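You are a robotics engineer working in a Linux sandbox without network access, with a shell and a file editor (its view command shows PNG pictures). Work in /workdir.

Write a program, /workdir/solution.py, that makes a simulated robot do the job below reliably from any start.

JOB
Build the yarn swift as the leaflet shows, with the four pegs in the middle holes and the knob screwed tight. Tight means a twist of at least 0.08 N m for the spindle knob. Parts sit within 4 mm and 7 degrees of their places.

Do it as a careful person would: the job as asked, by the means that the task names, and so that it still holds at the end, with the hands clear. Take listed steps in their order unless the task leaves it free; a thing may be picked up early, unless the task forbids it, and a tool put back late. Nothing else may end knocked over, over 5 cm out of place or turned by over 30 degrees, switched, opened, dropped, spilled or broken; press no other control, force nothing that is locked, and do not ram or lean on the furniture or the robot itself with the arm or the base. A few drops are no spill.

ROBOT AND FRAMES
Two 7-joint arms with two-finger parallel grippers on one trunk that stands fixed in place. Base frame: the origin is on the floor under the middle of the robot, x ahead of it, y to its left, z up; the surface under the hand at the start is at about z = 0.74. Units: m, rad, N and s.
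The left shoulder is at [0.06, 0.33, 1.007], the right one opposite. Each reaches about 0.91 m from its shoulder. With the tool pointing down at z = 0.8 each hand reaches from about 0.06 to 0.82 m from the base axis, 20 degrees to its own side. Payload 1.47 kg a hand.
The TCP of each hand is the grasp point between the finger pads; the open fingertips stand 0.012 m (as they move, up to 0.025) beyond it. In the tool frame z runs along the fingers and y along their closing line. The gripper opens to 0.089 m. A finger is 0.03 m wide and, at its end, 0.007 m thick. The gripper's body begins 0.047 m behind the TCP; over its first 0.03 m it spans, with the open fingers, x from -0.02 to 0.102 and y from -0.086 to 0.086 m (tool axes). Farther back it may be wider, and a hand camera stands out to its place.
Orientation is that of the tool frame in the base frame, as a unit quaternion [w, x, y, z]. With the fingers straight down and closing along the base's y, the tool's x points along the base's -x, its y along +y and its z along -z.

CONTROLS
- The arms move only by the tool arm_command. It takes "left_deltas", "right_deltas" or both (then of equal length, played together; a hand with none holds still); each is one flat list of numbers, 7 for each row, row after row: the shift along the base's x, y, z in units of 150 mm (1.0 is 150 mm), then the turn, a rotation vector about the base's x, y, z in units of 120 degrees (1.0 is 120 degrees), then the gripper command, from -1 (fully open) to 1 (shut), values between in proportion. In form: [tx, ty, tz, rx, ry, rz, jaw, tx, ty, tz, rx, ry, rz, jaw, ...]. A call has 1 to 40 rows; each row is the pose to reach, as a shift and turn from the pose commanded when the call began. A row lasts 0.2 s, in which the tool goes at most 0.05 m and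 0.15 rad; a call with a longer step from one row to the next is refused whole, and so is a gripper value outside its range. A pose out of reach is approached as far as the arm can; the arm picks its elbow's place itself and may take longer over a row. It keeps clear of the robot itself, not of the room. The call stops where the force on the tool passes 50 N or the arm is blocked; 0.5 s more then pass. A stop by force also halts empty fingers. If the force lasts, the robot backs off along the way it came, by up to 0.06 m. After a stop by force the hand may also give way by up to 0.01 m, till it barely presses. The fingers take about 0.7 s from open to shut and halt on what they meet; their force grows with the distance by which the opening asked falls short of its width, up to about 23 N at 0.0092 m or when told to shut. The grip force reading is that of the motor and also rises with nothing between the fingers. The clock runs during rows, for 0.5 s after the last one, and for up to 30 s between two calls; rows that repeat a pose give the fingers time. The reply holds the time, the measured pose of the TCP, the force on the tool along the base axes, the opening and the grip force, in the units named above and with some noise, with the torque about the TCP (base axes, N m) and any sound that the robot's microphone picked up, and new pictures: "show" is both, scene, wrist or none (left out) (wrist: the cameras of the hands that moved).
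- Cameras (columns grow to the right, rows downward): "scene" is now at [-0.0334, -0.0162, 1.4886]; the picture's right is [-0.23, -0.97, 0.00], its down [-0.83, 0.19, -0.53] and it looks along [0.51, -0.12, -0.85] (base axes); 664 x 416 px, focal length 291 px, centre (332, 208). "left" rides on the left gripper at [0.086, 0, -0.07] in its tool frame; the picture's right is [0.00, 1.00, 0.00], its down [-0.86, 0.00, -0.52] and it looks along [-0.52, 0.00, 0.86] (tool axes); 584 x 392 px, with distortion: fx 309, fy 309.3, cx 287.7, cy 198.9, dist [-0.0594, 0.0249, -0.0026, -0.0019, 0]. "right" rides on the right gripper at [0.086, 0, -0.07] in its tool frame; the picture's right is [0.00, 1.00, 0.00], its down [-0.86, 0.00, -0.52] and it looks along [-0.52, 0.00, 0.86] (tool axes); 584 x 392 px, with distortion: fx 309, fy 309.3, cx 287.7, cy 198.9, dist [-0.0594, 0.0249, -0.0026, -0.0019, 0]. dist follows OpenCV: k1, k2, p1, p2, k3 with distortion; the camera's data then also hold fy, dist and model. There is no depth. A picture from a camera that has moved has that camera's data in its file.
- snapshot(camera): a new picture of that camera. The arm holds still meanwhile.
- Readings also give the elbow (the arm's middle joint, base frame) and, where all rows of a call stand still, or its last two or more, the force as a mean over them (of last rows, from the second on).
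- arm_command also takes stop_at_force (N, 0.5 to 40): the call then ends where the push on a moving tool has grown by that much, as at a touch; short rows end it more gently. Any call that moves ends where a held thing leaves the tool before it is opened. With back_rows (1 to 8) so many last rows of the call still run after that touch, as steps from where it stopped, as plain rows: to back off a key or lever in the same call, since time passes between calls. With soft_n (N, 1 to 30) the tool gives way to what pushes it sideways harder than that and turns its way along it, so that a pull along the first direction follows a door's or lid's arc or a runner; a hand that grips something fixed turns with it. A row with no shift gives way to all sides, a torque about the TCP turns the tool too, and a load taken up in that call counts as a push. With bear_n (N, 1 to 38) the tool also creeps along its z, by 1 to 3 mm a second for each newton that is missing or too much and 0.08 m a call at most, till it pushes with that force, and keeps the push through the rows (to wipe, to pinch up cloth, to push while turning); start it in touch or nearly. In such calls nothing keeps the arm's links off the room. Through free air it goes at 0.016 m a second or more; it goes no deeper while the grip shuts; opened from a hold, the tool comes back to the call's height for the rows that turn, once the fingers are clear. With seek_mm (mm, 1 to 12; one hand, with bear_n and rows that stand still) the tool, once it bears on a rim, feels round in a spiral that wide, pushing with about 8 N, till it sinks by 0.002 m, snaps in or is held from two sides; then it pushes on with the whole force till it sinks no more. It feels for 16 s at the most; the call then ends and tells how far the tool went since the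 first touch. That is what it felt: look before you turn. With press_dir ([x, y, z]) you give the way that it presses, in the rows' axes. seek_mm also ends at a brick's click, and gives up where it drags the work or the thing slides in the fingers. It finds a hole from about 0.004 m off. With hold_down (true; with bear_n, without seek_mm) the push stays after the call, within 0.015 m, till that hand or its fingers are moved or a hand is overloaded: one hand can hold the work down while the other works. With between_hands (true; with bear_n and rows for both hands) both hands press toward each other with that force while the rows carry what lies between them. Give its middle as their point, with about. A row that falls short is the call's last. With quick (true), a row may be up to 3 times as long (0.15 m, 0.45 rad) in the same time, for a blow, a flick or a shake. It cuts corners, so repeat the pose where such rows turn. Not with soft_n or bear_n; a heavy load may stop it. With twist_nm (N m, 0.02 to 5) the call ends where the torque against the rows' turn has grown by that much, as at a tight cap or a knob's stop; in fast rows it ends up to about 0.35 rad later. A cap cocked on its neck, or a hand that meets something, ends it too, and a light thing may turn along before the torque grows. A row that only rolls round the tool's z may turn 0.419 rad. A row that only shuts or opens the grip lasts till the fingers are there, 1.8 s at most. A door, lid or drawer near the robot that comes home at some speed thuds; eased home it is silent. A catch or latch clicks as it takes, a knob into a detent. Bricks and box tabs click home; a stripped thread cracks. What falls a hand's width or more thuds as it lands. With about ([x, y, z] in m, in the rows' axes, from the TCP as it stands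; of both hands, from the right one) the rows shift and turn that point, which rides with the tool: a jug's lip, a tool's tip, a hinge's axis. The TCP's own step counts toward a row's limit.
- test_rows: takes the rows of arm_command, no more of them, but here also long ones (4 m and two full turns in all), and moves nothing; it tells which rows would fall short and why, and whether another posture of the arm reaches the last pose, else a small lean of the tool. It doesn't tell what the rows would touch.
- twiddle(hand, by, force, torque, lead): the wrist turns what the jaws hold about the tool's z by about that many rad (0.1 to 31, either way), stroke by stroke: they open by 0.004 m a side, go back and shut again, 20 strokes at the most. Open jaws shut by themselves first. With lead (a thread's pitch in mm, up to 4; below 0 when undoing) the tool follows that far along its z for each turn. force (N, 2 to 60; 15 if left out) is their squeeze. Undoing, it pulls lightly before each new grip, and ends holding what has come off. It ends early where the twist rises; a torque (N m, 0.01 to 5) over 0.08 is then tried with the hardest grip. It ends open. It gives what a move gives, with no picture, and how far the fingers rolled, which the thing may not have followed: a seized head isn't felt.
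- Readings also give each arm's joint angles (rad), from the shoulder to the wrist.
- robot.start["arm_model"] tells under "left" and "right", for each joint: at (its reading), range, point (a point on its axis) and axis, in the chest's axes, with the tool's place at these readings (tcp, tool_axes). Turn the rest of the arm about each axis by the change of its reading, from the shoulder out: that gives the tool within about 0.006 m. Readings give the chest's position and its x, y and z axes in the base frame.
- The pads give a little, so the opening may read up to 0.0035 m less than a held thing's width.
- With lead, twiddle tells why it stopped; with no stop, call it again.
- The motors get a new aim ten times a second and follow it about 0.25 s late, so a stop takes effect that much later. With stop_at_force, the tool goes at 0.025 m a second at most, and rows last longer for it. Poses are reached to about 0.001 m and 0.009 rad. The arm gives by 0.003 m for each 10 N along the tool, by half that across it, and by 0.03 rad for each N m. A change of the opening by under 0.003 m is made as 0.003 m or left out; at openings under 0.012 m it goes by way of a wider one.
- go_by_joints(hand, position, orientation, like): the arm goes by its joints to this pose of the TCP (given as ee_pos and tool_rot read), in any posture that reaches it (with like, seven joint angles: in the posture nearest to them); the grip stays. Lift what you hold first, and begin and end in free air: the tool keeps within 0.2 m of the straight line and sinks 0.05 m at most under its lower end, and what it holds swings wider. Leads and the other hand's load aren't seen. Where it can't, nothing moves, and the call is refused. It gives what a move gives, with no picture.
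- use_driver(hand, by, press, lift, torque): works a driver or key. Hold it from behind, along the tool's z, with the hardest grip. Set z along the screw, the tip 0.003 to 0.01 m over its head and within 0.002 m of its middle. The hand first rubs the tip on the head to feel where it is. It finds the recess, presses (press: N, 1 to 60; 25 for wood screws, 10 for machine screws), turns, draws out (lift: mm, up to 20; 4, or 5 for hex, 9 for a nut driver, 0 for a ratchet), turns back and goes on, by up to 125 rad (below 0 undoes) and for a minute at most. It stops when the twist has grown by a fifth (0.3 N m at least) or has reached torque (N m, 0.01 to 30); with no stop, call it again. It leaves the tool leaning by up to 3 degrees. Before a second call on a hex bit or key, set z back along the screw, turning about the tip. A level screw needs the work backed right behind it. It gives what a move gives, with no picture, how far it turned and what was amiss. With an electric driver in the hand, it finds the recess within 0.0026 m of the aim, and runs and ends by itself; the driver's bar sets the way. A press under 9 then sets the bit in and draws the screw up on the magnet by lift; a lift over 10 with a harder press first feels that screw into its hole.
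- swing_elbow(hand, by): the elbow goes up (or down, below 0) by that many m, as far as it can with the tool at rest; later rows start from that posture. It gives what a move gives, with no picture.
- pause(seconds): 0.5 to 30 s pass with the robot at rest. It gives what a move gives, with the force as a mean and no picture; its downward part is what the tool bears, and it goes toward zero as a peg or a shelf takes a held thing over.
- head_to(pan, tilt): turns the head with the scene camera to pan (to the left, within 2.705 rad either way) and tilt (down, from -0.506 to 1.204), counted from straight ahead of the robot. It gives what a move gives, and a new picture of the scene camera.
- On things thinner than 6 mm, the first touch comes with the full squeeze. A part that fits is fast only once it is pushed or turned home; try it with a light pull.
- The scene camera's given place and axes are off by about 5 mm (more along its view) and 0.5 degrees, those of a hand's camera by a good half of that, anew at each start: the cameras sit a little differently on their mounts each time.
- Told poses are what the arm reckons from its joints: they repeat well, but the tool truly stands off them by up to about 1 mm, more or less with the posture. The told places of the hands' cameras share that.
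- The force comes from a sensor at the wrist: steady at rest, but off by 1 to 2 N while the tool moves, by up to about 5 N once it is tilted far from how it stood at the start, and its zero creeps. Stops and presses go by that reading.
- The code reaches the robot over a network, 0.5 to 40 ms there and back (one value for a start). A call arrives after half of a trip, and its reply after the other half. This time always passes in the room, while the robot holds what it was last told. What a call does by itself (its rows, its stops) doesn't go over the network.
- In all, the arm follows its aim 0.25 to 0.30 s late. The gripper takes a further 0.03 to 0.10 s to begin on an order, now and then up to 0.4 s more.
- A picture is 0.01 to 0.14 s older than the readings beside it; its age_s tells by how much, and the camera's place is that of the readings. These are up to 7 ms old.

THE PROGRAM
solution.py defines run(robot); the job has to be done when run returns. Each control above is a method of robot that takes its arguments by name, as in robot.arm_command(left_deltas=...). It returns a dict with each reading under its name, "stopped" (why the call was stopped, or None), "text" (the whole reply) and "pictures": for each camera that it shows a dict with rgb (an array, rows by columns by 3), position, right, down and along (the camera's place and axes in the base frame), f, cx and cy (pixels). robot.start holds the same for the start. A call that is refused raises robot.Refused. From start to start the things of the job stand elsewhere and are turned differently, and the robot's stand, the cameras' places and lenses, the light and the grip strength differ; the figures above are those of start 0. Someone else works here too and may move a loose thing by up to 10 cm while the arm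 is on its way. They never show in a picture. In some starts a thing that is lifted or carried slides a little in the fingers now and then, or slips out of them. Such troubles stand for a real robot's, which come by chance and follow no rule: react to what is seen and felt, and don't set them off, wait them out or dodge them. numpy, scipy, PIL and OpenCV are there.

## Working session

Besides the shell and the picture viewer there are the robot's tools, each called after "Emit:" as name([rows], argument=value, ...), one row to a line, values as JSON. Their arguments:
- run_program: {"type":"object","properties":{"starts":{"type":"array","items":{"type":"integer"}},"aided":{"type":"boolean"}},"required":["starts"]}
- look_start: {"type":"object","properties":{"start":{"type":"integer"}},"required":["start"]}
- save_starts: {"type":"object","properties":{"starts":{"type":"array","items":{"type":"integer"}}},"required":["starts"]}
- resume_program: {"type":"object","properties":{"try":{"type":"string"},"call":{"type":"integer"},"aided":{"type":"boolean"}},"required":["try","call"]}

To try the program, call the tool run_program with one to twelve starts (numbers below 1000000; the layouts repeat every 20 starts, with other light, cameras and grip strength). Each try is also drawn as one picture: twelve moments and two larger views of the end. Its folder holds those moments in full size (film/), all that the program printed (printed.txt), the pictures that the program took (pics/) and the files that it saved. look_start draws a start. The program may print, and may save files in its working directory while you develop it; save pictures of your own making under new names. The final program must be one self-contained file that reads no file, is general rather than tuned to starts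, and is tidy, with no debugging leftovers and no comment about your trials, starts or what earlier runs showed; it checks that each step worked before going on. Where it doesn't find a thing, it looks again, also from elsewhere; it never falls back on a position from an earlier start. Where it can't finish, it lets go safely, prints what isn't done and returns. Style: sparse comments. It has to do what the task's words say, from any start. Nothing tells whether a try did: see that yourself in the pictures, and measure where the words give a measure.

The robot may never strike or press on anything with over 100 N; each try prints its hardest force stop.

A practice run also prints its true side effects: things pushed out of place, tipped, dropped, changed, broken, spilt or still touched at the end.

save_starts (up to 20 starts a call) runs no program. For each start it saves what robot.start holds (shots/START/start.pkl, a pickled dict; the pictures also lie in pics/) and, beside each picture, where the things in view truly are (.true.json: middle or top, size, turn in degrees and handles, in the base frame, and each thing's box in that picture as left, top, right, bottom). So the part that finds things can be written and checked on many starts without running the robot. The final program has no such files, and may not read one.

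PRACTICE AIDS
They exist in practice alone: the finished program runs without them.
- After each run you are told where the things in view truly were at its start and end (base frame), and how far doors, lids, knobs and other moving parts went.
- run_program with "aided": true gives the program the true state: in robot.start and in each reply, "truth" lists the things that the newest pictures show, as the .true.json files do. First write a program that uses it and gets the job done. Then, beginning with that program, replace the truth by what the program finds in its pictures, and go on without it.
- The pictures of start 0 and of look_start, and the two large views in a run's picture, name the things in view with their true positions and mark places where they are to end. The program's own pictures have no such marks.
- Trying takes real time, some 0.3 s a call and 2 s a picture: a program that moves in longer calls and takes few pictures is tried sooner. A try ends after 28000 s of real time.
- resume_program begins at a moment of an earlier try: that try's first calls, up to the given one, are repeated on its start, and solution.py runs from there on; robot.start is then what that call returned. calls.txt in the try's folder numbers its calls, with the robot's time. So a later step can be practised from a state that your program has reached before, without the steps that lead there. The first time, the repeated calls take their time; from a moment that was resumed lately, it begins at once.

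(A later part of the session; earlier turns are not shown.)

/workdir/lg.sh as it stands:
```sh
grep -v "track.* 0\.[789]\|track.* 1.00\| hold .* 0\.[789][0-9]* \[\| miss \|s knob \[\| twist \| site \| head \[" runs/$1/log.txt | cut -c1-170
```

Emit:
run_program(starts=[101,102,105,112,114,116,118,119,135,123,124,126])

```text
start 101: the program ran to its end; ended at 597 s after 357 calls; force stops 0; side effects: none; picture: runs/033_start101/film.png
truly, at the start (base frame, m): 
truly, at the end (base frame, m): spindle foot middle [0.521, -0.032, 0.772], turned 164.0 degrees; cross foot middle [0.521, -0.032, 0.749], turned 75.0 degrees; spacer ring middle [0.521, -0.032, 0.768], turned 109.0 degrees; swift arm middle [0.52, -0.032, 0.786], turned -14.0 degrees; swift arm middle [0.521, -0.032, 0.786], turned -104.0 degrees; yarn peg middle [0.414, -0.005, 0.824], turned -44.0 degrees; yarn peg middle [0.627, -0.059, 0.824], turned -74.0 degrees; yarn peg middle [0.548, 0.074, 0.824], turned -44.0 degrees; yarn peg middle [0.494, -0.139, 0.824], turned -59.0 degrees; spindle knob middle [0.521, -0.032, 0.806], turned -18.0 degrees; pen blank middle [0.523, -0.383, 0.762], turned -90.0 degrees; pen block middle [0.584, -0.525, 0.759], turned -90.0 degrees; pen blank middle [0.523, -0.327, 0.762], turned -90.0 degrees; pen rest middle [0.554, -0.355, 0.75], turned -90.0 degrees
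#357 The yarn swift is built.

start 102: the program ran to its end; ended at 744 s after 438 calls; force stops 0; side effects: none; picture: runs/033_start102/film.png
truly, at the start (base frame, m): spindle foot middle [0.592, 0.22, 0.772], turned 144.0 degrees; cross foot middle [0.496, -0.085, 0.749], turned -6.0 degrees; spacer ring middle [0.546, -0.171, 0.75], turned 118.0 degrees; swift arm middle [0.409, 0.148, 0.748], turned 102.0 degrees; swift arm middle [0.565, 0.365, 0.748], turned -4.0 degrees; yarn peg middle [0.645, -0.118, 0.792], turned -91.0 degrees; yarn peg middle [0.644, -0.174, 0.792], turned -91.0 degrees; yarn peg middle [0.701, -0.119, 0.792], turned -91.0 degrees; yarn peg middle [0.7, -0.175, 0.792], turned -91.0 degrees; spindle knob middle [0.424, -0.214, 0.751], turned 85.0 degrees; pen blank middle [0.523, -0.327, 0.762], turned -90.0 degrees; pen rest middle [0.554, -0.355, 0.75], turned -90.0 degrees; pen blank middle [0.523, -0.383, 0.762], turned -90.0 degrees; peg holder middle [0.672, -0.147, 0.751], turned -91.0 degrees; end knob middle [0.454, -0.495, 0.747], turned -90.0 degrees
truly, at the end (base frame, m): spindle foot middle [0.522, -0.014, 0.772], turned 174.0 degrees; cross foot middle [0.522, -0.013, 0.749], turned 85.0 degrees; spacer ring middle [0.522, -0.013, 0.768], turned 128.0 degrees; swift arm middle [0.522, -0.013, 0.786], turned -6.0 degrees; swift arm middle [0.522, -0.014, 0.786], turned -96.0 degrees; yarn peg middle [0.533, 0.096, 0.824], turned -66.0 degrees; yarn peg middle [0.511, -0.123, 0.824], turned -45.0 degrees; yarn peg middle [0.631, -0.024, 0.824], turned -81.0 degrees; yarn peg middle [0.412, -0.002, 0.824], turned -51.0 degrees; spindle knob middle [0.522, -0.014, 0.806], turned 71.0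 degrees; pen blank middle [0.523, -0.383, 0.762], turned -90.0 degrees; pen block middle [0.584, -0.525, 0.759], turned -90.0 degrees; pen blank middle [0.523, -0.327, 0.762], turned -90.0 degrees; pen rest middle [0.554, -0.355, 0.75], turned -90.0 degrees
#51 lay the spindle foot: the spindle foot slipped out of the fingers
#161 put the upper arm on: the upper arm slipped out of the fingers
#179 put the upper arm on: the upper arm slipped out of the fingers
#438 The yarn swift is built.

start 105: the program ran to its end; ended at 676 s after 418 calls; force stops 0; side effects: none; picture: runs/033_start105/film.png
truly, at the start (base frame, m): spindle foot middle [0.432, 0.005, 0.772], turned 162.0 degrees; cross foot middle [0.432, -0.136, 0.749], turned -5.0 degrees; spacer ring middle [0.475, -0.295, 0.75], turned -103.0 degrees; swift arm middle [0.49, 0.139, 0.748], turned 6.0 degrees; swift arm middle [0.501, 0.27, 0.748], turned 7.0 degrees; yarn peg middle [0.56, -0.284, 0.792], turned -79.0 degrees; yarn peg middle [0.571, -0.339, 0.792], turned -79.0 degrees; yarn peg middle [0.615, -0.274, 0.792], turned -79.0 degrees; yarn peg middle [0.626, -0.329, 0.792], turned -79.0 degrees; spindle knob middle [0.342, -0.377, 0.751], turned 57.0 degrees; pen blank middle [0.473, -0.427, 0.762], turned -90.0 degrees; leaflet middle [0.777, -0.006, 0.873], turned -90.0 degrees; peg holder middle [0.593, -0.307, 0.751], turned -79.0 degrees; pen rest middle [0.504, -0.455, 0.75], turned -90.0 degrees; pen blank middle [0.473, -0.483, 0.762], turned -90.0 degrees
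truly, at the end (base frame, m): spindle foot middle [0.491, 0.006, 0.772], turned 128.0 degrees; cross foot middle [0.49, 0.006, 0.749], turned 39.0 degrees; spacer ring middle [0.49, 0.006, 0.768], turned -127.0 degrees; swift arm middle [0.491, 0.006, 0.786], turned -50.0 degrees; swift arm middle [0.491, 0.006, 0.786], turned -142.0 degrees; yarn peg middle [0.404, -0.062, 0.824], turned -52.0 degrees; yarn peg middle [0.421, 0.09, 0.824], turned -21.0 degrees; yarn peg middle [0.561, -0.079, 0.824], turned -43.0 degrees; yarn peg middle [0.577, 0.073, 0.824], turned -37.0 degrees; spindle knob middle [0.491, 0.006, 0.806], turned 31.0 degrees; end knob middle [0.404, -0.595, 0.747], turned -90.0 degrees; pen blank middle [0.473, -0.483, 0.762], turned -90.0 degrees; pen blank middle [0.473, -0.427, 0.762], turned -90.0 degrees; end knob middle [0.404, -0.655, 0.747], turned -90.0 degrees; pen rest middle [0.504, -0.455, 0.75], turned -90.0 degrees; pen block middle [0.534, -0.625, 0.759], turned -90.0 degrees
#119 put the upper arm on: the upper arm slipped out of the fingers
#418 The yarn swift is built.

start 112: the program ran to its end; ended at 634 s after 378 calls; force stops 0; side effects: none; picture: runs/033_start112/film.png
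truly, at the start (base frame, m): 
truly, at the end (base frame, m): spindle foot middle [0.504, -0.054, 0.772], turned -56.0 degrees; cross foot middle [0.504, -0.054, 0.749], turned 34.0 degrees; spacer ring middle [0.504, -0.054, 0.768], turned -133.0 degrees; swift arm middle [0.504, -0.054, 0.786], turned -55.0 degrees; swift arm middle [0.504, -0.054, 0.786], turned -147.0 degrees; yarn peg middle [0.441, 0.037, 0.824], turned -56.0 degrees; yarn peg middle [0.596, 0.007, 0.824], turned -59.0 degrees; yarn peg middle [0.567, -0.144, 0.824], turned -86.0 degrees; yarn peg middle [0.412, -0.114, 0.824], turned -57.0 degrees; spindle knob middle [0.504, -0.054, 0.806], turned -71.0 degrees; pen blank middle [0.523, -0.477, 0.762], turned -90.0 degrees; pen blank middle [0.523, -0.533, 0.762], turned -90.0 degrees; pen rest middle [0.554, -0.505, 0.75], turned -90.0 degrees; pen block middle [0.584, -0.675, 0.759], turned -90.0 degrees
#378 The yarn swift is built.

start 114: the program ran to its end; ended at 579 s after 338 calls; force stops 0; side effects: none; picture: runs/033_start114/film.png
truly, at the start (base frame, m): 
truly, at the end (base frame, m): spindle foot middle [0.468, -0.026, 0.772], turned -97.0 degrees; cross foot middle [0.467, -0.026, 0.749], turned -7.0 degrees; spacer ring middle [0.467, -0.026, 0.768], turned 174.0 degrees; swift arm middle [0.467, -0.026, 0.786], turned -97.0 degrees; swift arm middle [0.467, -0.026, 0.786], turned 173.0 degrees; yarn peg middle [0.454, -0.136, 0.824], turned -67.0 degrees; yarn peg middle [0.358, -0.013, 0.824], turned -22.0 degrees; yarn peg middle [0.576, -0.039, 0.824], turned -67.0 degrees; yarn peg middle [0.481, 0.083, 0.824], turned -37.0 degrees; spindle knob middle [0.468, -0.026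, 0.806], turned 99.0 degrees; pen blank middle [0.423, -0.483, 0.762], turned -90.0 degrees; end knob middle [0.354, -0.595, 0.747], turned -90.0 degrees; pen blank middle [0.423, -0.427, 0.762], turned -90.0 degrees; pen rest middle [0.454, -0.455, 0.75], turned -90.0 degrees; end knob middle [0.354, -0.655, 0.747], turned -90.0 degrees; pen block middle [0.484, -0.625, 0.759], turned -90.0 degrees
#338 The yarn swift is built.

start 116: the program ran to its end; ended at 607 s after 358 calls; force stops 0; side effects: none; picture: runs/033_start116/film.png
truly, at the start (base frame, m): 
truly, at the end (base frame, m): spindle foot middle [0.404, 0.04, 0.772], turned -28.0 degrees; cross foot middle [0.404, 0.04, 0.749], turned 63.0 degrees; spacer ring middle [0.404, 0.04, 0.768], turned -120.0 degrees; swift arm middle [0.404, 0.04, 0.786], turned -26.0 degrees; swift arm middle [0.404, 0.04, 0.786], turned -117.0 degrees; yarn peg middle [0.502, -0.009, 0.824], turned -87.0 degrees; yarn peg middle [0.454, 0.138, 0.824], turned -42.0 degrees; yarn peg middle [0.354, -0.058, 0.824], turned -72.0 degrees; yarn peg middle [0.305, 0.089, 0.824], turned -26.0 degrees; spindle knob middle [0.404, 0.04, 0.806], turned -106.0 degrees; end knob middle [0.354, -0.545, 0.747], turned -90.0 degrees; pen blank middle [0.423, -0.433, 0.762], turned -90.0 degrees; end knob middle [0.354, -0.605, 0.747], turned -90.0 degrees; pen blank middle [0.423, -0.377, 0.762], turned -90.0 degrees; pen rest middle [0.454, -0.405, 0.75], turned -90.0 degrees; pen block middle [0.484, -0.575, 0.759], turned -90.0 degrees
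#358 The yarn swift is built.

start 118: the program ran to its end; ended at 636 s after 367 calls; force stops 0; side effects: none; picture: runs/033_start118/film.png
truly, at the start (base frame, m): spindle foot middle [0.609, -0.076, 0.772], turned -19.0 degrees; cross foot middle [0.641, -0.189, 0.749], turned 0.0 degrees; spacer ring middle [0.469, -0.255, 0.75], turned 89.0 degrees; swift arm middle [0.581, 0.119, 0.748], turned -8.0 degrees; swift arm middle [0.592, 0.257, 0.748], turned -13.0 degrees; yarn peg middle [0.659, -0.257, 0.792], turned -101.0 degrees; yarn peg middle [0.648, -0.312, 0.792], turned -101.0 degrees; yarn peg middle [0.714, -0.269, 0.792], turned -101.0 degrees; yarn peg middle [0.702, -0.324, 0.792], turned -101.0 degrees; spindle knob middle [0.48, -0.374, 0.751], turned 96.0 degrees; pen blank middle [0.573, -0.427, 0.762], turned -90.0 degrees; pen blank middle [0.573, -0.483, 0.762], turned -90.0 degrees; pen rest middle [0.604, -0.455, 0.75], turned -90.0 degrees; end knob middle [0.504, -0.595, 0.747], turned -90.0 degrees; peg holder middle [0.681, -0.29, 0.751], turned -101.0 degrees; end knob middle [0.504, -0.655, 0.747], turned -90.0 degrees
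truly, at the end (base frame, m): spindle foot middle [0.537, -0.006, 0.772], turned -18.0 degrees; cross foot middle [0.537, -0.006, 0.749], turned 74.0 degrees; spacer ring middle [0.537, -0.006, 0.768], turned 132.0 degrees; swift arm middle [0.537, -0.006, 0.786], turned -17.0 degrees; swift arm middle [0.538, -0.006, 0.786], turned -107.0 degrees; yarn peg middle [0.505, -0.111, 0.824], turned -76.0 degrees; yarn peg middle [0.432, 0.027, 0.824], turned -46.0 degrees; yarn peg middle [0.57, 0.099, 0.824], turned -62.0 degrees; yarn peg middle [0.643, -0.039, 0.824], turned -62.0 degrees; spindle knob middle [0.537, -0.006, 0.806], turned 159.0 degrees; pen blank middle [0.573, -0.483, 0.762], turned -90.0 degrees; pen blank middle [0.573, -0.427, 0.762], turned -90.0 degrees; pen rest middle [0.604, -0.455, 0.75], turned -90.0 degrees
#42 put the cross foot on: no way to take the cross foot
#367 The yarn swift is built.

start 119: the program ran to its end; ended at 605 s after 365 calls; force stops 0; side effects: none; picture: runs/033_start119/film.png
truly, at the start (base frame, m): 
truly, at the end (base frame, m): spindle foot middle [0.562, -0.043, 0.772], turned 61.0 degrees; cross foot middle [0.562, -0.043, 0.749], turned -28.0 degrees; spacer ring middle [0.563, -0.042, 0.768], turned 36.0 degrees; swift arm middle [0.563, -0.043, 0.786], turned 61.0 degrees; swift arm middle [0.562, -0.043, 0.786], turned -30.0 degrees; yarn peg middle [0.658, -0.098, 0.824], turned -72.0 degrees; yarn peg middle [0.467, 0.012, 0.824], turned -45.0 degrees; yarn peg middle [0.509, -0.138, 0.824], turned -59.0 degrees; yarn peg middle [0.617, 0.053, 0.824], turned -59.0 degrees; spindle knob middle [0.562, -0.043, 0.806], turned 149.0 degrees; pen blank middle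 [0.573, -0.477, 0.762], turned -90.0 degrees; pen blank middle [0.573, -0.533, 0.762], turned -90.0 degrees; pen rest middle [0.604, -0.505, 0.75], turned -90.0 degrees
#365 The yarn swift is built.

start 135: the program ran to its end; ended at 625 s after 369 calls; force stops 0; side effects: none; picture: runs/033_start135/film.png
truly, at the start (base frame, m): 
truly, at the end (base frame, m): spindle foot middle [0.505, -0.045, 0.772], turned 0.0 degrees; cross foot middle [0.505, -0.045, 0.749], turned 91.0 degrees; spacer ring middle [0.505, -0.045, 0.768], turned 178.0 degrees; swift arm middle [0.505, -0.045, 0.786], turned 0.0 degrees; swift arm middle [0.505, -0.045, 0.786], turned -90.0 degrees; yarn peg middle [0.615, -0.046, 0.824], turned -61.0 degrees; yarn peg middle [0.505, 0.065, 0.824], turned -45.0 degrees; yarn peg middle [0.396, -0.044, 0.824], turned -46.0 degrees; yarn peg middle [0.505, -0.155, 0.824], turned -75.0 degrees; spindle knob middle [0.505, -0.045, 0.806], turned 166.0 degrees; end knob middle [0.454, -0.605, 0.747], turned -90.0 degrees; pen blank middle [0.523, -0.433, 0.762], turned -90.0 degrees; pen blank middle [0.523, -0.377, 0.762], turned -90.0 degrees; pen rest middle [0.554, -0.405, 0.75], turned -90.0 degrees; pen block middle [0.584, -0.575, 0.759], turned -90.0 degrees
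#369 The yarn swift is built.

start 123: the program ran to its end; ended at 734 s after 429 calls; force stops 0; side effects: none; picture: runs/033_start123/film.png
truly, at the start (base frame, m): 
truly, at the end (base frame, m): spindle foot middle [0.456, -0.021, 0.772], turned 33.0 degrees; cross foot middle [0.456, -0.021, 0.749], turned 124.0 degrees; spacer ring middle [0.456, -0.021, 0.768], turned 95.0 degrees; swift arm middle [0.457, -0.021, 0.786], turned 34.0 degrees; swift arm middle [0.457, -0.021, 0.786], turned -57.0 degrees; yarn peg middle [0.397, 0.072, 0.824], turned -41.0 degrees; yarn peg middle [0.547, 0.041, 0.824], turned -40.0 degrees; yarn peg middle [0.366, -0.083, 0.824], turned -56.0 degrees; yarn peg middle [0.517, -0.113, 0.824], turned -42.0 degrees; spindle knob middle [0.456, -0.021, 0.806], turned -160.0 degrees; pen blank middle [0.423, -0.483, 0.762], turned -90.0 degrees; end knob middle [0.354, -0.595, 0.747], turned -90.0 degrees; pen blank middle [0.423, -0.427, 0.762], turned -90.0 degrees; pen rest middle [0.454, -0.455, 0.75], turned -90.0 degrees; end knob middle [0.354, -0.655, 0.747], turned -90.0 degrees; pen block middle [0.484, -0.625, 0.759], turned -90.0 degrees
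#429 The yarn swift is built.

start 124: the program ran to its end; ended at 658 s after 372 calls; force stops 0; side effects: none; picture: runs/033_start124/film.png
truly, at the start (base frame, m): 
truly, at the end (base frame, m): spindle foot middle [0.39, 0.06, 0.772], turned -149.0 degrees; cross foot middle [0.39, 0.06, 0.749], turned -58.0 degrees; spacer ring middle [0.39, 0.061, 0.768], turned 72.0 degrees; swift arm middle [0.39, 0.06, 0.786], turned 30.0 degrees; swift arm middle [0.39, 0.06, 0.786], turned -60.0 degrees; yarn peg middle [0.334, 0.155, 0.824], turned -30.0 degrees; yarn peg middle [0.294, 0.005, 0.824], turned 120.0 degrees; yarn peg middle [0.485, 0.115, 0.824], turned -45.0 degrees; yarn peg middle [0.446, -0.034, 0.824], turned -14.0 degrees; spindle knob middle [0.39, 0.06, 0.806], turned 58.0 degrees; pen blank middle [0.423, -0.477, 0.762], turned -90.0 degrees; pen blank middle [0.423, -0.533, 0.762], turned -90.0 degrees; pen rest middle [0.454, -0.505, 0.75], turned -90.0 degrees; end knob middle [0.354, -0.645, 0.747], turned -90.0 degrees; peg holder middle [0.484, -0.359, 0.751], turned -69.0 degrees; end knob middle [0.354, -0.705, 0.747], turned -90.0 degrees
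#294 set a peg: the peg slipped out of the fingers
#372 The yarn swift is built.

start 126: the program ran to its end; ended at 642 s after 376 calls; force stops 0; side effects: none; picture: runs/033_start126/film.png
truly, at the start (base frame, m): spindle foot middle [0.495, -0.059, 0.772], turned -179.0 degrees; cross foot middle [0.593, -0.264, 0.749], turned 11.0 degrees; spacer ring middle [0.414, -0.137, 0.75], turned 85.0 degrees; swift arm middle [0.554, 0.063, 0.748], turned -2.0 degrees; swift arm middle [0.545, 0.15, 0.748], turned -9.0 degrees; yarn peg middle [0.616, -0.35, 0.792], turned -91.0 degrees; yarn peg middle [0.615, -0.406, 0.792], turned -91.0 degrees; yarn peg middle [0.672, -0.35, 0.792], turned -91.0 degrees; yarn peg middle [0.671, -0.406, 0.792], turned -91.0 degrees; spindle knob middle [0.425, -0.294, 0.751], turned -60.0 degrees; pen blank middle [0.523, -0.527, 0.762], turned -90.0 degrees; peg holder middle [0.644, -0.378, 0.751], turned -91.0 degrees; pen rest middle [0.554, -0.555, 0.75], turned -90.0 degrees; pen blank middle [0.523, -0.583, 0.762], turned -90.0 degrees; leaflet middle [0.839, -0.121, 0.873], turned -91.0 degrees
truly, at the end (base frame, m): spindle foot middle [0.533, -0.079, 0.772], turned 146.0 degrees; cross foot middle [0.533, -0.079, 0.749], turned 57.0 degrees; spacer ring middle [0.534, -0.079, 0.768], turned 126.0 degrees; swift arm middle [0.534, -0.08, 0.786], turned -34.0 degrees; swift arm middle [0.534, -0.079, 0.786], turned -125.0 degrees; yarn peg middle [0.471, -0.17, 0.824], turned -65.0 degrees; yarn peg middle [0.443, -0.017, 0.824], turned -50.0 degrees; yarn peg middle [0.625, -0.141, 0.824], turned -64.0 degrees; yarn peg middle [0.596, 0.011, 0.824], turned -64.0 degrees; spindle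 knob middle [0.533, -0.079, 0.806], turned -120.0 degrees; pen blank middle [0.523, -0.527, 0.762], turned -90.0 degrees; pen blank middle [0.523, -0.583, 0.762], turned -90.0 degrees; pen rest middle [0.554, -0.555, 0.75], turned -90.0 degrees
#376 The yarn swift is built.
```

```bash
cd /workdir; for d in runs/031_* runs/033_*; do echo -n "$d: "; grep " twist " $d/log.txt | awk '{printf "%s ", $4}'; grep -c "s knob \[" $d/log.txt; done; echo; cat runs/031_*/log.txt runs/033_*/log.txt | grep '!!' | sed 's/[0-9.-]\+/N/g' | sort | uniq -c | sort -rn | cut -c1-220 | head -20; python3 -m pyflakes --version; python3 -m pycodestyle --version; python3 -m vulture --version
```

```text
runs/031_start100: 0.11 0.123 0.123 0.123 0.14 10
runs/031_start103: 0.123 0.133 10
runs/031_start104: 0.103 0.117 0.13 10
runs/031_start106: 0.107 0.123 0.13 10
runs/031_start107: 0.08 0.11 0.12 0.133 10
runs/031_start108: 0.113 0.12 0.12 0.123 0.163 10
runs/031_start109: 0.097 0.113 0.123 0.127 9
runs/031_start110: 0.07 0.083 0.087 0.13 10
runs/031_start111: 0.08 0.093 0.093 0.107 0.12 0.12 0.13 10
runs/031_start113: 0.107 0.107 0.113 0.13 10
runs/031_start115: 0.1 0.113 0.14 10
runs/031_start117: 0.12 0.12 0.127 10
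runs/033_start101: 0.12 0.12 0.133 10
runs/033_start102: 0.093 0.117 0.127 10
runs/033_start105: 0.11 0.11 0.12 0.12 0.137 10
runs/033_start112: 0.047 0.11 0.13 10
runs/033_start114: 0.07 0.1 0.113 0.133 9
runs/033_start116: 0.113 0.133 10
runs/033_start118: 0.04 0.097 0.103 0.107 0.12 0.13 9
runs/033_start119: 0.067 0.117 0.123 0.123 0.123 0.14 10
runs/033_start123: 0.133 10
runs/033_start124: 0.133 10
runs/033_start126: 0.09 0.113 0.14 10
runs/033_start135: 0.067 0.123 0.133 10

      5    !! N arm_command ['stopped in row N (left hand): the held thing left the tool; the commanded pose is now the measured one']
      3    !! N arm_command ['stopped in row N (right hand): the held thing left the tool; the commanded pose is now the measured one']
      1    !! N arm_command ['heard: thud', 'stopped in row N (right hand): the held thing left the tool; the commanded pose is now the measured one']
python3.13: No module named pyflakes
python3.13: No module named pycodestyle
python3.13: No module named vulture
```

```bash
cd /workdir && sh lg.sh 033_start118 | sed -n 1,45p; echo ......; sh lg.sh 033_start123 | grep -v "^   \[" | sed -n 1,60p
```

```text
#0 0s step look over the table
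#5 13s step check the left camera
   [1] track upper arm 0.14 [593.7 276.4 734.2] 167.2
#11 29s cal [1.24 0.28 2.39] [-0.14  0.13  0.02] [0.98 0.97 0.97]
   [5] track lower arm 0.24 [574.2 130.6 740.5] 171.7
#11 29s step check the right camera
#18 46s cal [ 0.91 -2.83  6.47] [ 0.24 -0.39 -0.1 ] [0.98 0.98 0.91]
   [12] track spindle foot 0.15 [606.5 -56.8 739.9] 160.9
   [14] track ring 0.25 [ 464.9 -236.2  740.3] -0.0
   [18] track cross foot 0.20 [ 636.4 -164.1  739.6] 0.1
#18 46s step map the free space
#21 57s step lay the spindle foot
#21 57s plan spindle foot 0.025 left [ 0.57 -0.06  0.77] 2.809 0.001
#42 101s step put the cross foot on
#42 101s make way None None
#42 PRINT put the cross foot on: no way to take the cross foot
#42 101s step let go
#42 101s step find the cross foot
   [34] track knob 0.08 [ 470.3 -346.1  740.1] -0.0
   [36] track holder+4 0.07 [ 670.  -272.9  740. ] 82.8
#45 111s sought 1 1.702 [ 639.54 -189.37  737.61] [ 0.01 -0.    1.  ]
#47 115s sought 2 1.712 [ 640.64 -188.87  740.02] [-0. -0.  1.]
#47 115s step map the free space
#49 121s step put the cross foot on
#49 121s plan cross foot 0.753 right [ 0.6  -0.19  0.77] 3.139 0.0
#66 145s lowered 44.634 [-0.7 -0.9  0.6] True
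#68 159s lowered 0.334 [0.4 0.  0.8] True
#72 165s seated cross foot [0.51 0.04 0.27] 0.155 -0.005
#72 165s step put the ring on
#72 165s plan ring 0.705 right [ 0.47 -0.26  0.77] -2.88 0.0
#89 191s lowered -0.225 [ 0.1 -0.1  1.2] True
#93 196s seated ring [ 0.08  0.04 -0.04] 0.472 -0.223
#93 196s step put the lower arm on
#93 196s plan lower arm 0.808 left [0.62 0.11 0.77] 2.997 0.001
#111 225s lowered 0.567 [ 0.3 -0.2  0.3] True
#115 230s seated lower arm [0.12 0.43 1.04] 0.287 -0.105
#115 230s step put the upper arm on
#115 230s plan upper arm 0.354 left [0.55 0.27 0.77] 2.922 0.001
#132 254s lowered 0.609 [ 0.2  0.2 -0.4] True
#136 259s seated upper arm [-0.05  0.21  1.2 ] 0.352 -0.061
#136 259s step put the knob on
#136 259s plan knob 0.729 right [ 0.48 -0.37  0.77] 3.142 0.0
#154 285s lowered 8.698 [ 0.5 -0.1  0.8] True
#159 294s seated knob [-0.14 -0.07  8.31] 0.597 40.283
#159 294s step screw the knob tight
......
#0 0s step look over the table
#5 12s step check the left camera
#11 28s cal [0.44 2.73 4.02] [-0.05 -0.15 -0.09] [0.98 0.97 0.98]
#11 28s step check the right camera
#18 41s cal [-1.86  1.16  3.09] [-0.13  0.05  0.07] [0.95 0.92 0.95]
#18 41s step map the free space
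#20 46s step lay the spindle foot
#20 46s plan spindle foot 0.014 right [ 0.39 -0.02  0.77] -2.817 0.001
#25 58s plan spindle foot 0.08 left [ 0.39 -0.02  0.77] -2.817 0.0
#29 68s plan spindle foot 0.169 left [ 0.5  -0.08  0.77] 0.33 0.0
#52 108s step put the cross foot on
#52 108s plan cross foot 0.787 left [ 0.45 -0.16  0.77] 0.118 0.0
#70 141s lowered 0.219 [ 0.4 -0.4 -0.2] True
#74 146s seated cross foot [-0.14 -0.1   0.19] 0.181 0.004
#74 146s step put the ring on
#74 146s plan ring 0.759 right [ 0.6  -0.1   0.77] -1.571 0.0
#93 182s lowered -0.213 [0.4 0.1 0.6] True
#97 187s seated ring [-0.03 -0.42 -0.82] 0.334 0.123
#97 187s step put the lower arm on
#97 187s plan lower arm 0.311 right [0.43 0.13 0.77] -2.96 0.0
#114 211s lowered -0.183 [ 0.7 -0.2  0.8] True
#118 216s seated lower arm [-0.08  0.36 -0.21] 0.242 -0.067
#118 216s step put the upper arm on
#118 216s plan upper arm 0.349 left [0.4  0.29 0.77] -3.123 0.001
#138 243s lowered 6.966 [-0.2  0.2  0. ] True
#140 253s lowered 0.266 [-0.2 -0.1  0.3] True
#144 258s seated upper arm [-0.54  0.11 -0.39] 0.108 -0.052
#144 258s step put the knob on
#144 258s plan knob 0.486 right [ 0.4  -0.29  0.77] -2.356 0.0
#162 283s lowered 8.016 [0.9 0.3 0.8] True
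#167 291s seated knob [-0.02  0.25  7.55] 0.163 69.576
#167 291s step screw the knob tight
#275 505s seated knob [0.06 0.04 0.59] 0.124 -44.049
#275 505s step set a peg
#275 505s plan peg 0.005 right [ 0.48 -0.28  0.83] -2.913 0.0
#292 532s lowered -0.96 [0.3 0.4 0.6] False
#296 536s seated peg [0.32 0.03 0.02] 0.494 -0.151
#296 536s step set a peg
#296 536s plan peg 0.003 right [ 0.49 -0.34  0.83] 3.104 0.002
#313 563s lowered -0.385 [0.5 0.2 0.9] False
#317 567s seated peg [-0.96  0.   -0.4 ] 0.166 -0.087
#317 567s step set a peg
#317 567s plan peg 0.007 right [ 0.54 -0.27  0.83] -2.913 0.0
#334 591s lowered -0.136 [0.4 0.2 1. ] False
#338 596s seated peg [ 0.6  -0.23  0.15] 0.446 0.065
#338 596s step set a peg
#338 596s plan peg 0.005 right [ 0.55 -0.33  0.83] 3.107 0.003
#355 620s lowered -1.701 [ 0.4 -0.1  1.1] False
#359 625s seated peg [-0.15  0.09 -0.89] 0.277 -0.124
#359 625s step check the swift
#361 627s seated knob [ 0.24  0.12 -0.52] 0.038 0.0
#361 627s seated peg [ 0.27  0.22 -0.4 ] 0.252 -0.0
#361 627s seated peg [-0.25 -0.41 -0.5 ] 0.219 -0.0
#363 630s seated peg [-0.1  -0.19 -0.39] 0.134 -0.0
#363 630s seated peg [-0.25  0.02 -0.51] 0.12 -0.0
#363 630s inspect 0 -3.123
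#375 648s step check the swift
#377 650s seated knob [ 0.23  0.19 -0.45] 0.034 0.0
#377 650s seated peg [ 0.35  0.14 -0.19] 0.288 0.001
#377 650s seated peg [-0.34  0.1  -0.7 ] 0.178 0.0
```

```bash
cd /workdir && sed -n 1,75p runs/033_start118/log.txt | cut -c1-150; for d in runs/031_* runs/033_*; do echo -n "$d: "; grep " head " $d/log.txt | cut -d' ' -f4- | tr '\n' '|'; echo; done
```

```text
#0 0s step look over the table
#5 13s step check the left camera
   [1] track upper arm 0.14 [593.7 276.4 734.2] 167.2
   [2] track upper arm 0.98 [592.9 254.3 741.9] 167.3
   [3] track upper arm 0.97 [594.5 257.8 741.2] 167.3
   [4] track upper arm 0.97 [590.8 259.2 741.6] 167.3
#11 29s cal [1.24 0.28 2.39] [-0.14  0.13  0.02] [0.98 0.97 0.97]
   [5] track lower arm 0.24 [574.2 130.6 740.5] 171.7
   [6] track lower arm 0.93 [581.  118.1 739.4] 171.7
   [7] track lower arm 0.80 [581.  119.3 740.2] 171.8
#11 29s step check the right camera
   [8] track lower arm 0.98 [581.  119.2 747.4] 172.0
   [9] track lower arm 0.98 [582.3 118.9 747.4] 171.9
   [10] track lower arm 0.92 [582.7 119.9 747.6] 172.0
#18 46s cal [ 0.91 -2.83  6.47] [ 0.24 -0.39 -0.1 ] [0.98 0.98 0.91]
   [11] track upper arm 0.98 [592.8 257.9 739.5] 167.3
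   [12] track spindle foot 0.15 [606.5 -56.8 739.9] 160.9
   [13] track spindle foot 0.88 [608.5 -76.8 739.7] 160.7
   [14] track ring 0.25 [ 464.9 -236.2  740.3] -0.0
   [15] track ring 0.96 [ 469.5 -254.8  741.4] 0.0
   [16] track upper arm 0.96 [592.2 258.1 739.1] 167.3
   [17] track spindle foot 0.85 [609.2 -76.3 739.8] 160.9
   [18] track cross foot 0.20 [ 636.4 -164.1  739.6] 0.1
   [19] track cross foot 0.88 [ 640.4 -188.8  740.7] -0.5
#18 46s step map the free space
#21 57s head [ 0.08 -1.29  5.06] [-0.14  0.04  0.09]
#21 57s step lay the spindle foot
#21 57s site [520. -20.] 80.0 [] 1 2.523 25.034
#21 57s site [520. -20.] 170.0 [] 1 2.523 25.016
#21 57s site [510. -10.] 60.0 [] 1 2.743 25.375
#21 57s site [510. -10.] 150.0 [] 1 2.743 25.354
#21 57s site [530.  30.] 50.0 ['lower arm'] 2 2.76 25.543
#21 57s site [530.  30.] 140.0 ['lower arm'] 2 2.76 25.577
#21 57s site [540.  10.] 70.0 ['lower arm'] 2 2.89 44.82
#21 57s site [540.  10.] 160.0 ['lower arm'] 2 2.89 44.802
#21 57s site [540.  40.] 30.0 ['lower arm'] 2 2.914 25.843
#21 57s site [500.  10.] 40.0 [] 1 3.004 25.669
#21 57s site [520. -20.] 80.0 ['ring'] 2 3.323 26.103
#21 57s site [520. -20.] 170.0 ['ring'] 2 3.323 26.157
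#21 57s site [520. -20.] 80.0 ['knob'] 2 3.323 25.835
#21 57s site [520. -20.] 170.0 ['knob'] 2 3.323 25.817
#21 57s site [510. -10.] 60.0 ['ring'] 2 3.543 26.198
#21 57s site [510. -10.] 150.0 ['ring'] 2 3.543 26.177
#21 57s site [510. -10.] 60.0 ['knob'] 2 3.543 26.176
#21 57s site [510. -10.] 150.0 ['knob'] 2 3.543 26.155
#21 57s site [530.  30.] 50.0 ['ring', 'lower arm'] 3 3.56 26.367
#21 57s site [530.  30.] 140.0 ['ring', 'lower arm'] 3 3.56 26.4
#21 57s site [530.  30.] 50.0 ['lower arm', 'knob'] 3 3.56 26.345
#21 57s site [530.  30.] 140.0 ['lower arm', 'knob'] 3 3.56 26.378
#21 57s site [540.  10.] 70.0 ['ring', 'lower arm'] 3 3.69 26.418
#21 57s site [540.  10.] 160.0 ['ring', 'lower arm'] 3 3.69 26.392
#21 57s site [540.  10.] 70.0 ['lower arm', 'knob'] 3 3.69 45.621
#21 57s site [540.  10.] 160.0 ['lower arm', 'knob'] 3 3.69 45.603
#21 57s site [540.  40.] 30.0 ['ring', 'lower arm'] 3 3.714 26.645
#21 57s site [540.  40.] 30.0 ['lower arm', 'knob'] 3 3.714 26.645
#21 57s site [500.  10.] 40.0 ['ring'] 2 3.804 26.474
#21 57s site [500.  10.] 40.0 ['knob'] 2 3.804 26.471
#21 57s plan spindle foot 0.025 left [ 0.57 -0.06  0.77] 2.809 0.001
   [20] track spindle foot 0.95 [608.8 -76.3 739.7] 161.1
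   [21] track ring 0.92 [ 468.7 -256.6  739.1] 0.0
   [22] track lower arm 0.97 [581.8 118.7 739.6] 172.0
   [23] track spindle foot 0.96 [608.2 -76.  739.8] 161.0
   [24] track spindle foot 0.73 [607.6 -76.2 739.9] 161.0
   [25] track spindle foot 0.82 [607.9 -76.4 764.4] 161.2
#32 88s hold spindle foot 0.817 [38.44  0.56 27.92] [-0.17  0.09  0.12] 0.229
   [26] track spindle foot 0.73 [519.  -20.  770.3] 170.0
#34 90s hold spindle foot 0.735 [38.29  0.51 27.97] [-0.14 -0.15  0.17] 0.109
   [27] track spindle foot 0.91 [521.6 -20.3 739.6] 170.0
   [28] track lower arm 0.96 [581.9 119.2 739.3] 171.9
   [29] track upper arm 0.94 [592.2 257.6 739.4] 167.6
   [30] track spindle foot 0.94 [521.9 -20.3 739.7] 170.0
   [31] track lower arm 0.96 [582.2 119.3 739.3] 171.9
   [32] track upper arm 0.94 [592.4 257.7 739.4] 167.6
#42 101s step put the cross foot on
#42 101s make way None None
runs/031_start100: [-1.51  1.86 -1.29] [-0.17  0.57 -0.47]|
runs/031_start103: [-3.03 -0.17  1.39] [0.09 0.04 0.37]|
runs/031_start104: [2.49 0.02 6.14] [-0.03  0.03 -0.22]|
runs/031_start106: [ 2.33  1.26 -8.67] [ 0.09  0.03 -0.38]|
runs/031_start107: [-2.    0.55  4.69] [ 0.27 -0.09  0.11]|
runs/031_start108: [ 1.55 -1.15  2.65] [0.16 0.14 0.24]|
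runs/031_start109: [ 0.33 -1.34  1.18] [0.02 0.03 0.26]|
runs/031_start110: [ -1.86  -2.56 -13.63] [0.26 0.25 0.11]|[ -4.09  -3.54 -12.84] [ 0.2   0.34 -0.12]|
runs/031_start111: [-1.16 -0.81 -2.69] [-0.02 -0.33 -0.37]|
runs/031_start113: [-4.47 -2.93 -0.82] [-0.13  0.19  0.2 ]|[-5.34 -4.26 -0.32] [-0.2   0.26  0.31]|[-3.79 -4.87 -1.46] [-0.3   0.16  0.28]|
runs/031_start115: [-2.81 -1.44  3.13] [-0.23  0.53 -0.05]|[-5.27 -2.18 -0.35] [-0.23  0.67  0.17]|[-6.1  -2.94 -1.01] [-0.29  0.71  0.14]|[-6.72 -3.74 -1.59] [-0.34  0.75  0.15]|[-7.25 -4.39 -1.55] [-0.38  0.79  0.12]|[-7.55 -5.06 -1.76] [-0.44  0.81  0.1 ]|
runs/031_start117: [-1.37  0.61 -5.55] [-0.06  0.18 -0.11]|[-0.06  0.05 -5.62] [-0.1   0.15 -0.18]|[-0.1  -0.22 -6.72] [-0.18  0.13 -0.26]|
runs/033_start101: [-0.38  1.83  1.79] [ 0.07 -0.1  -0.48]|
runs/033_start102: [3.24 0.2  2.74] [ 0.1  -0.06 -0.19]|[ 1.46 -1.25 -3.58] [-0.04  0.21  0.24]|[ 0.47 -1.09 -2.33] [-0.03  0.24  0.12]|[ 0.17 -0.88 -2.22] [-0.02  0.25  0.11]|
runs/033_start105: [1.86 0.91 8.18] [0.06 0.17 0.07]|[2.38 2.94 8.26] [0.15 0.12 0.08]|
runs/033_start112: [-4.4   0.14 -4.89] [0.2  0.08 0.27]|
runs/033_start114: [0.12 1.23 0.59] [-0.1   0.23 -0.28]|
runs/033_start116: [ -1.26  -3.51 -11.57] [ 0.   -0.16 -0.17]|
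runs/033_start118: [ 0.08 -1.29  5.06] [-0.14  0.04  0.09]|[ 4.85 -2.54 13.18] [ 0.2   0.47 -0.46]|
runs/033_start119: [ 0.51  2.14 -9.59] [0.19 0.39 0.28]|
runs/033_start123: [-0.24 -0.64  5.33] [ 0.26  0.2  -0.25]|
runs/033_start124: [ 1.06 -0.29 -0.96] [-0.02  0.08 -0.5 ]|[-0.21 -0.48 -2.87] [-0.04  0.13 -0.39]|
runs/033_start126: [0.93 1.28 3.73] [-0.24  0.24 -0.63]|
runs/033_start135: [-0.96 -3.37  2.96] [ 0.28  0.42 -0.11]|
```

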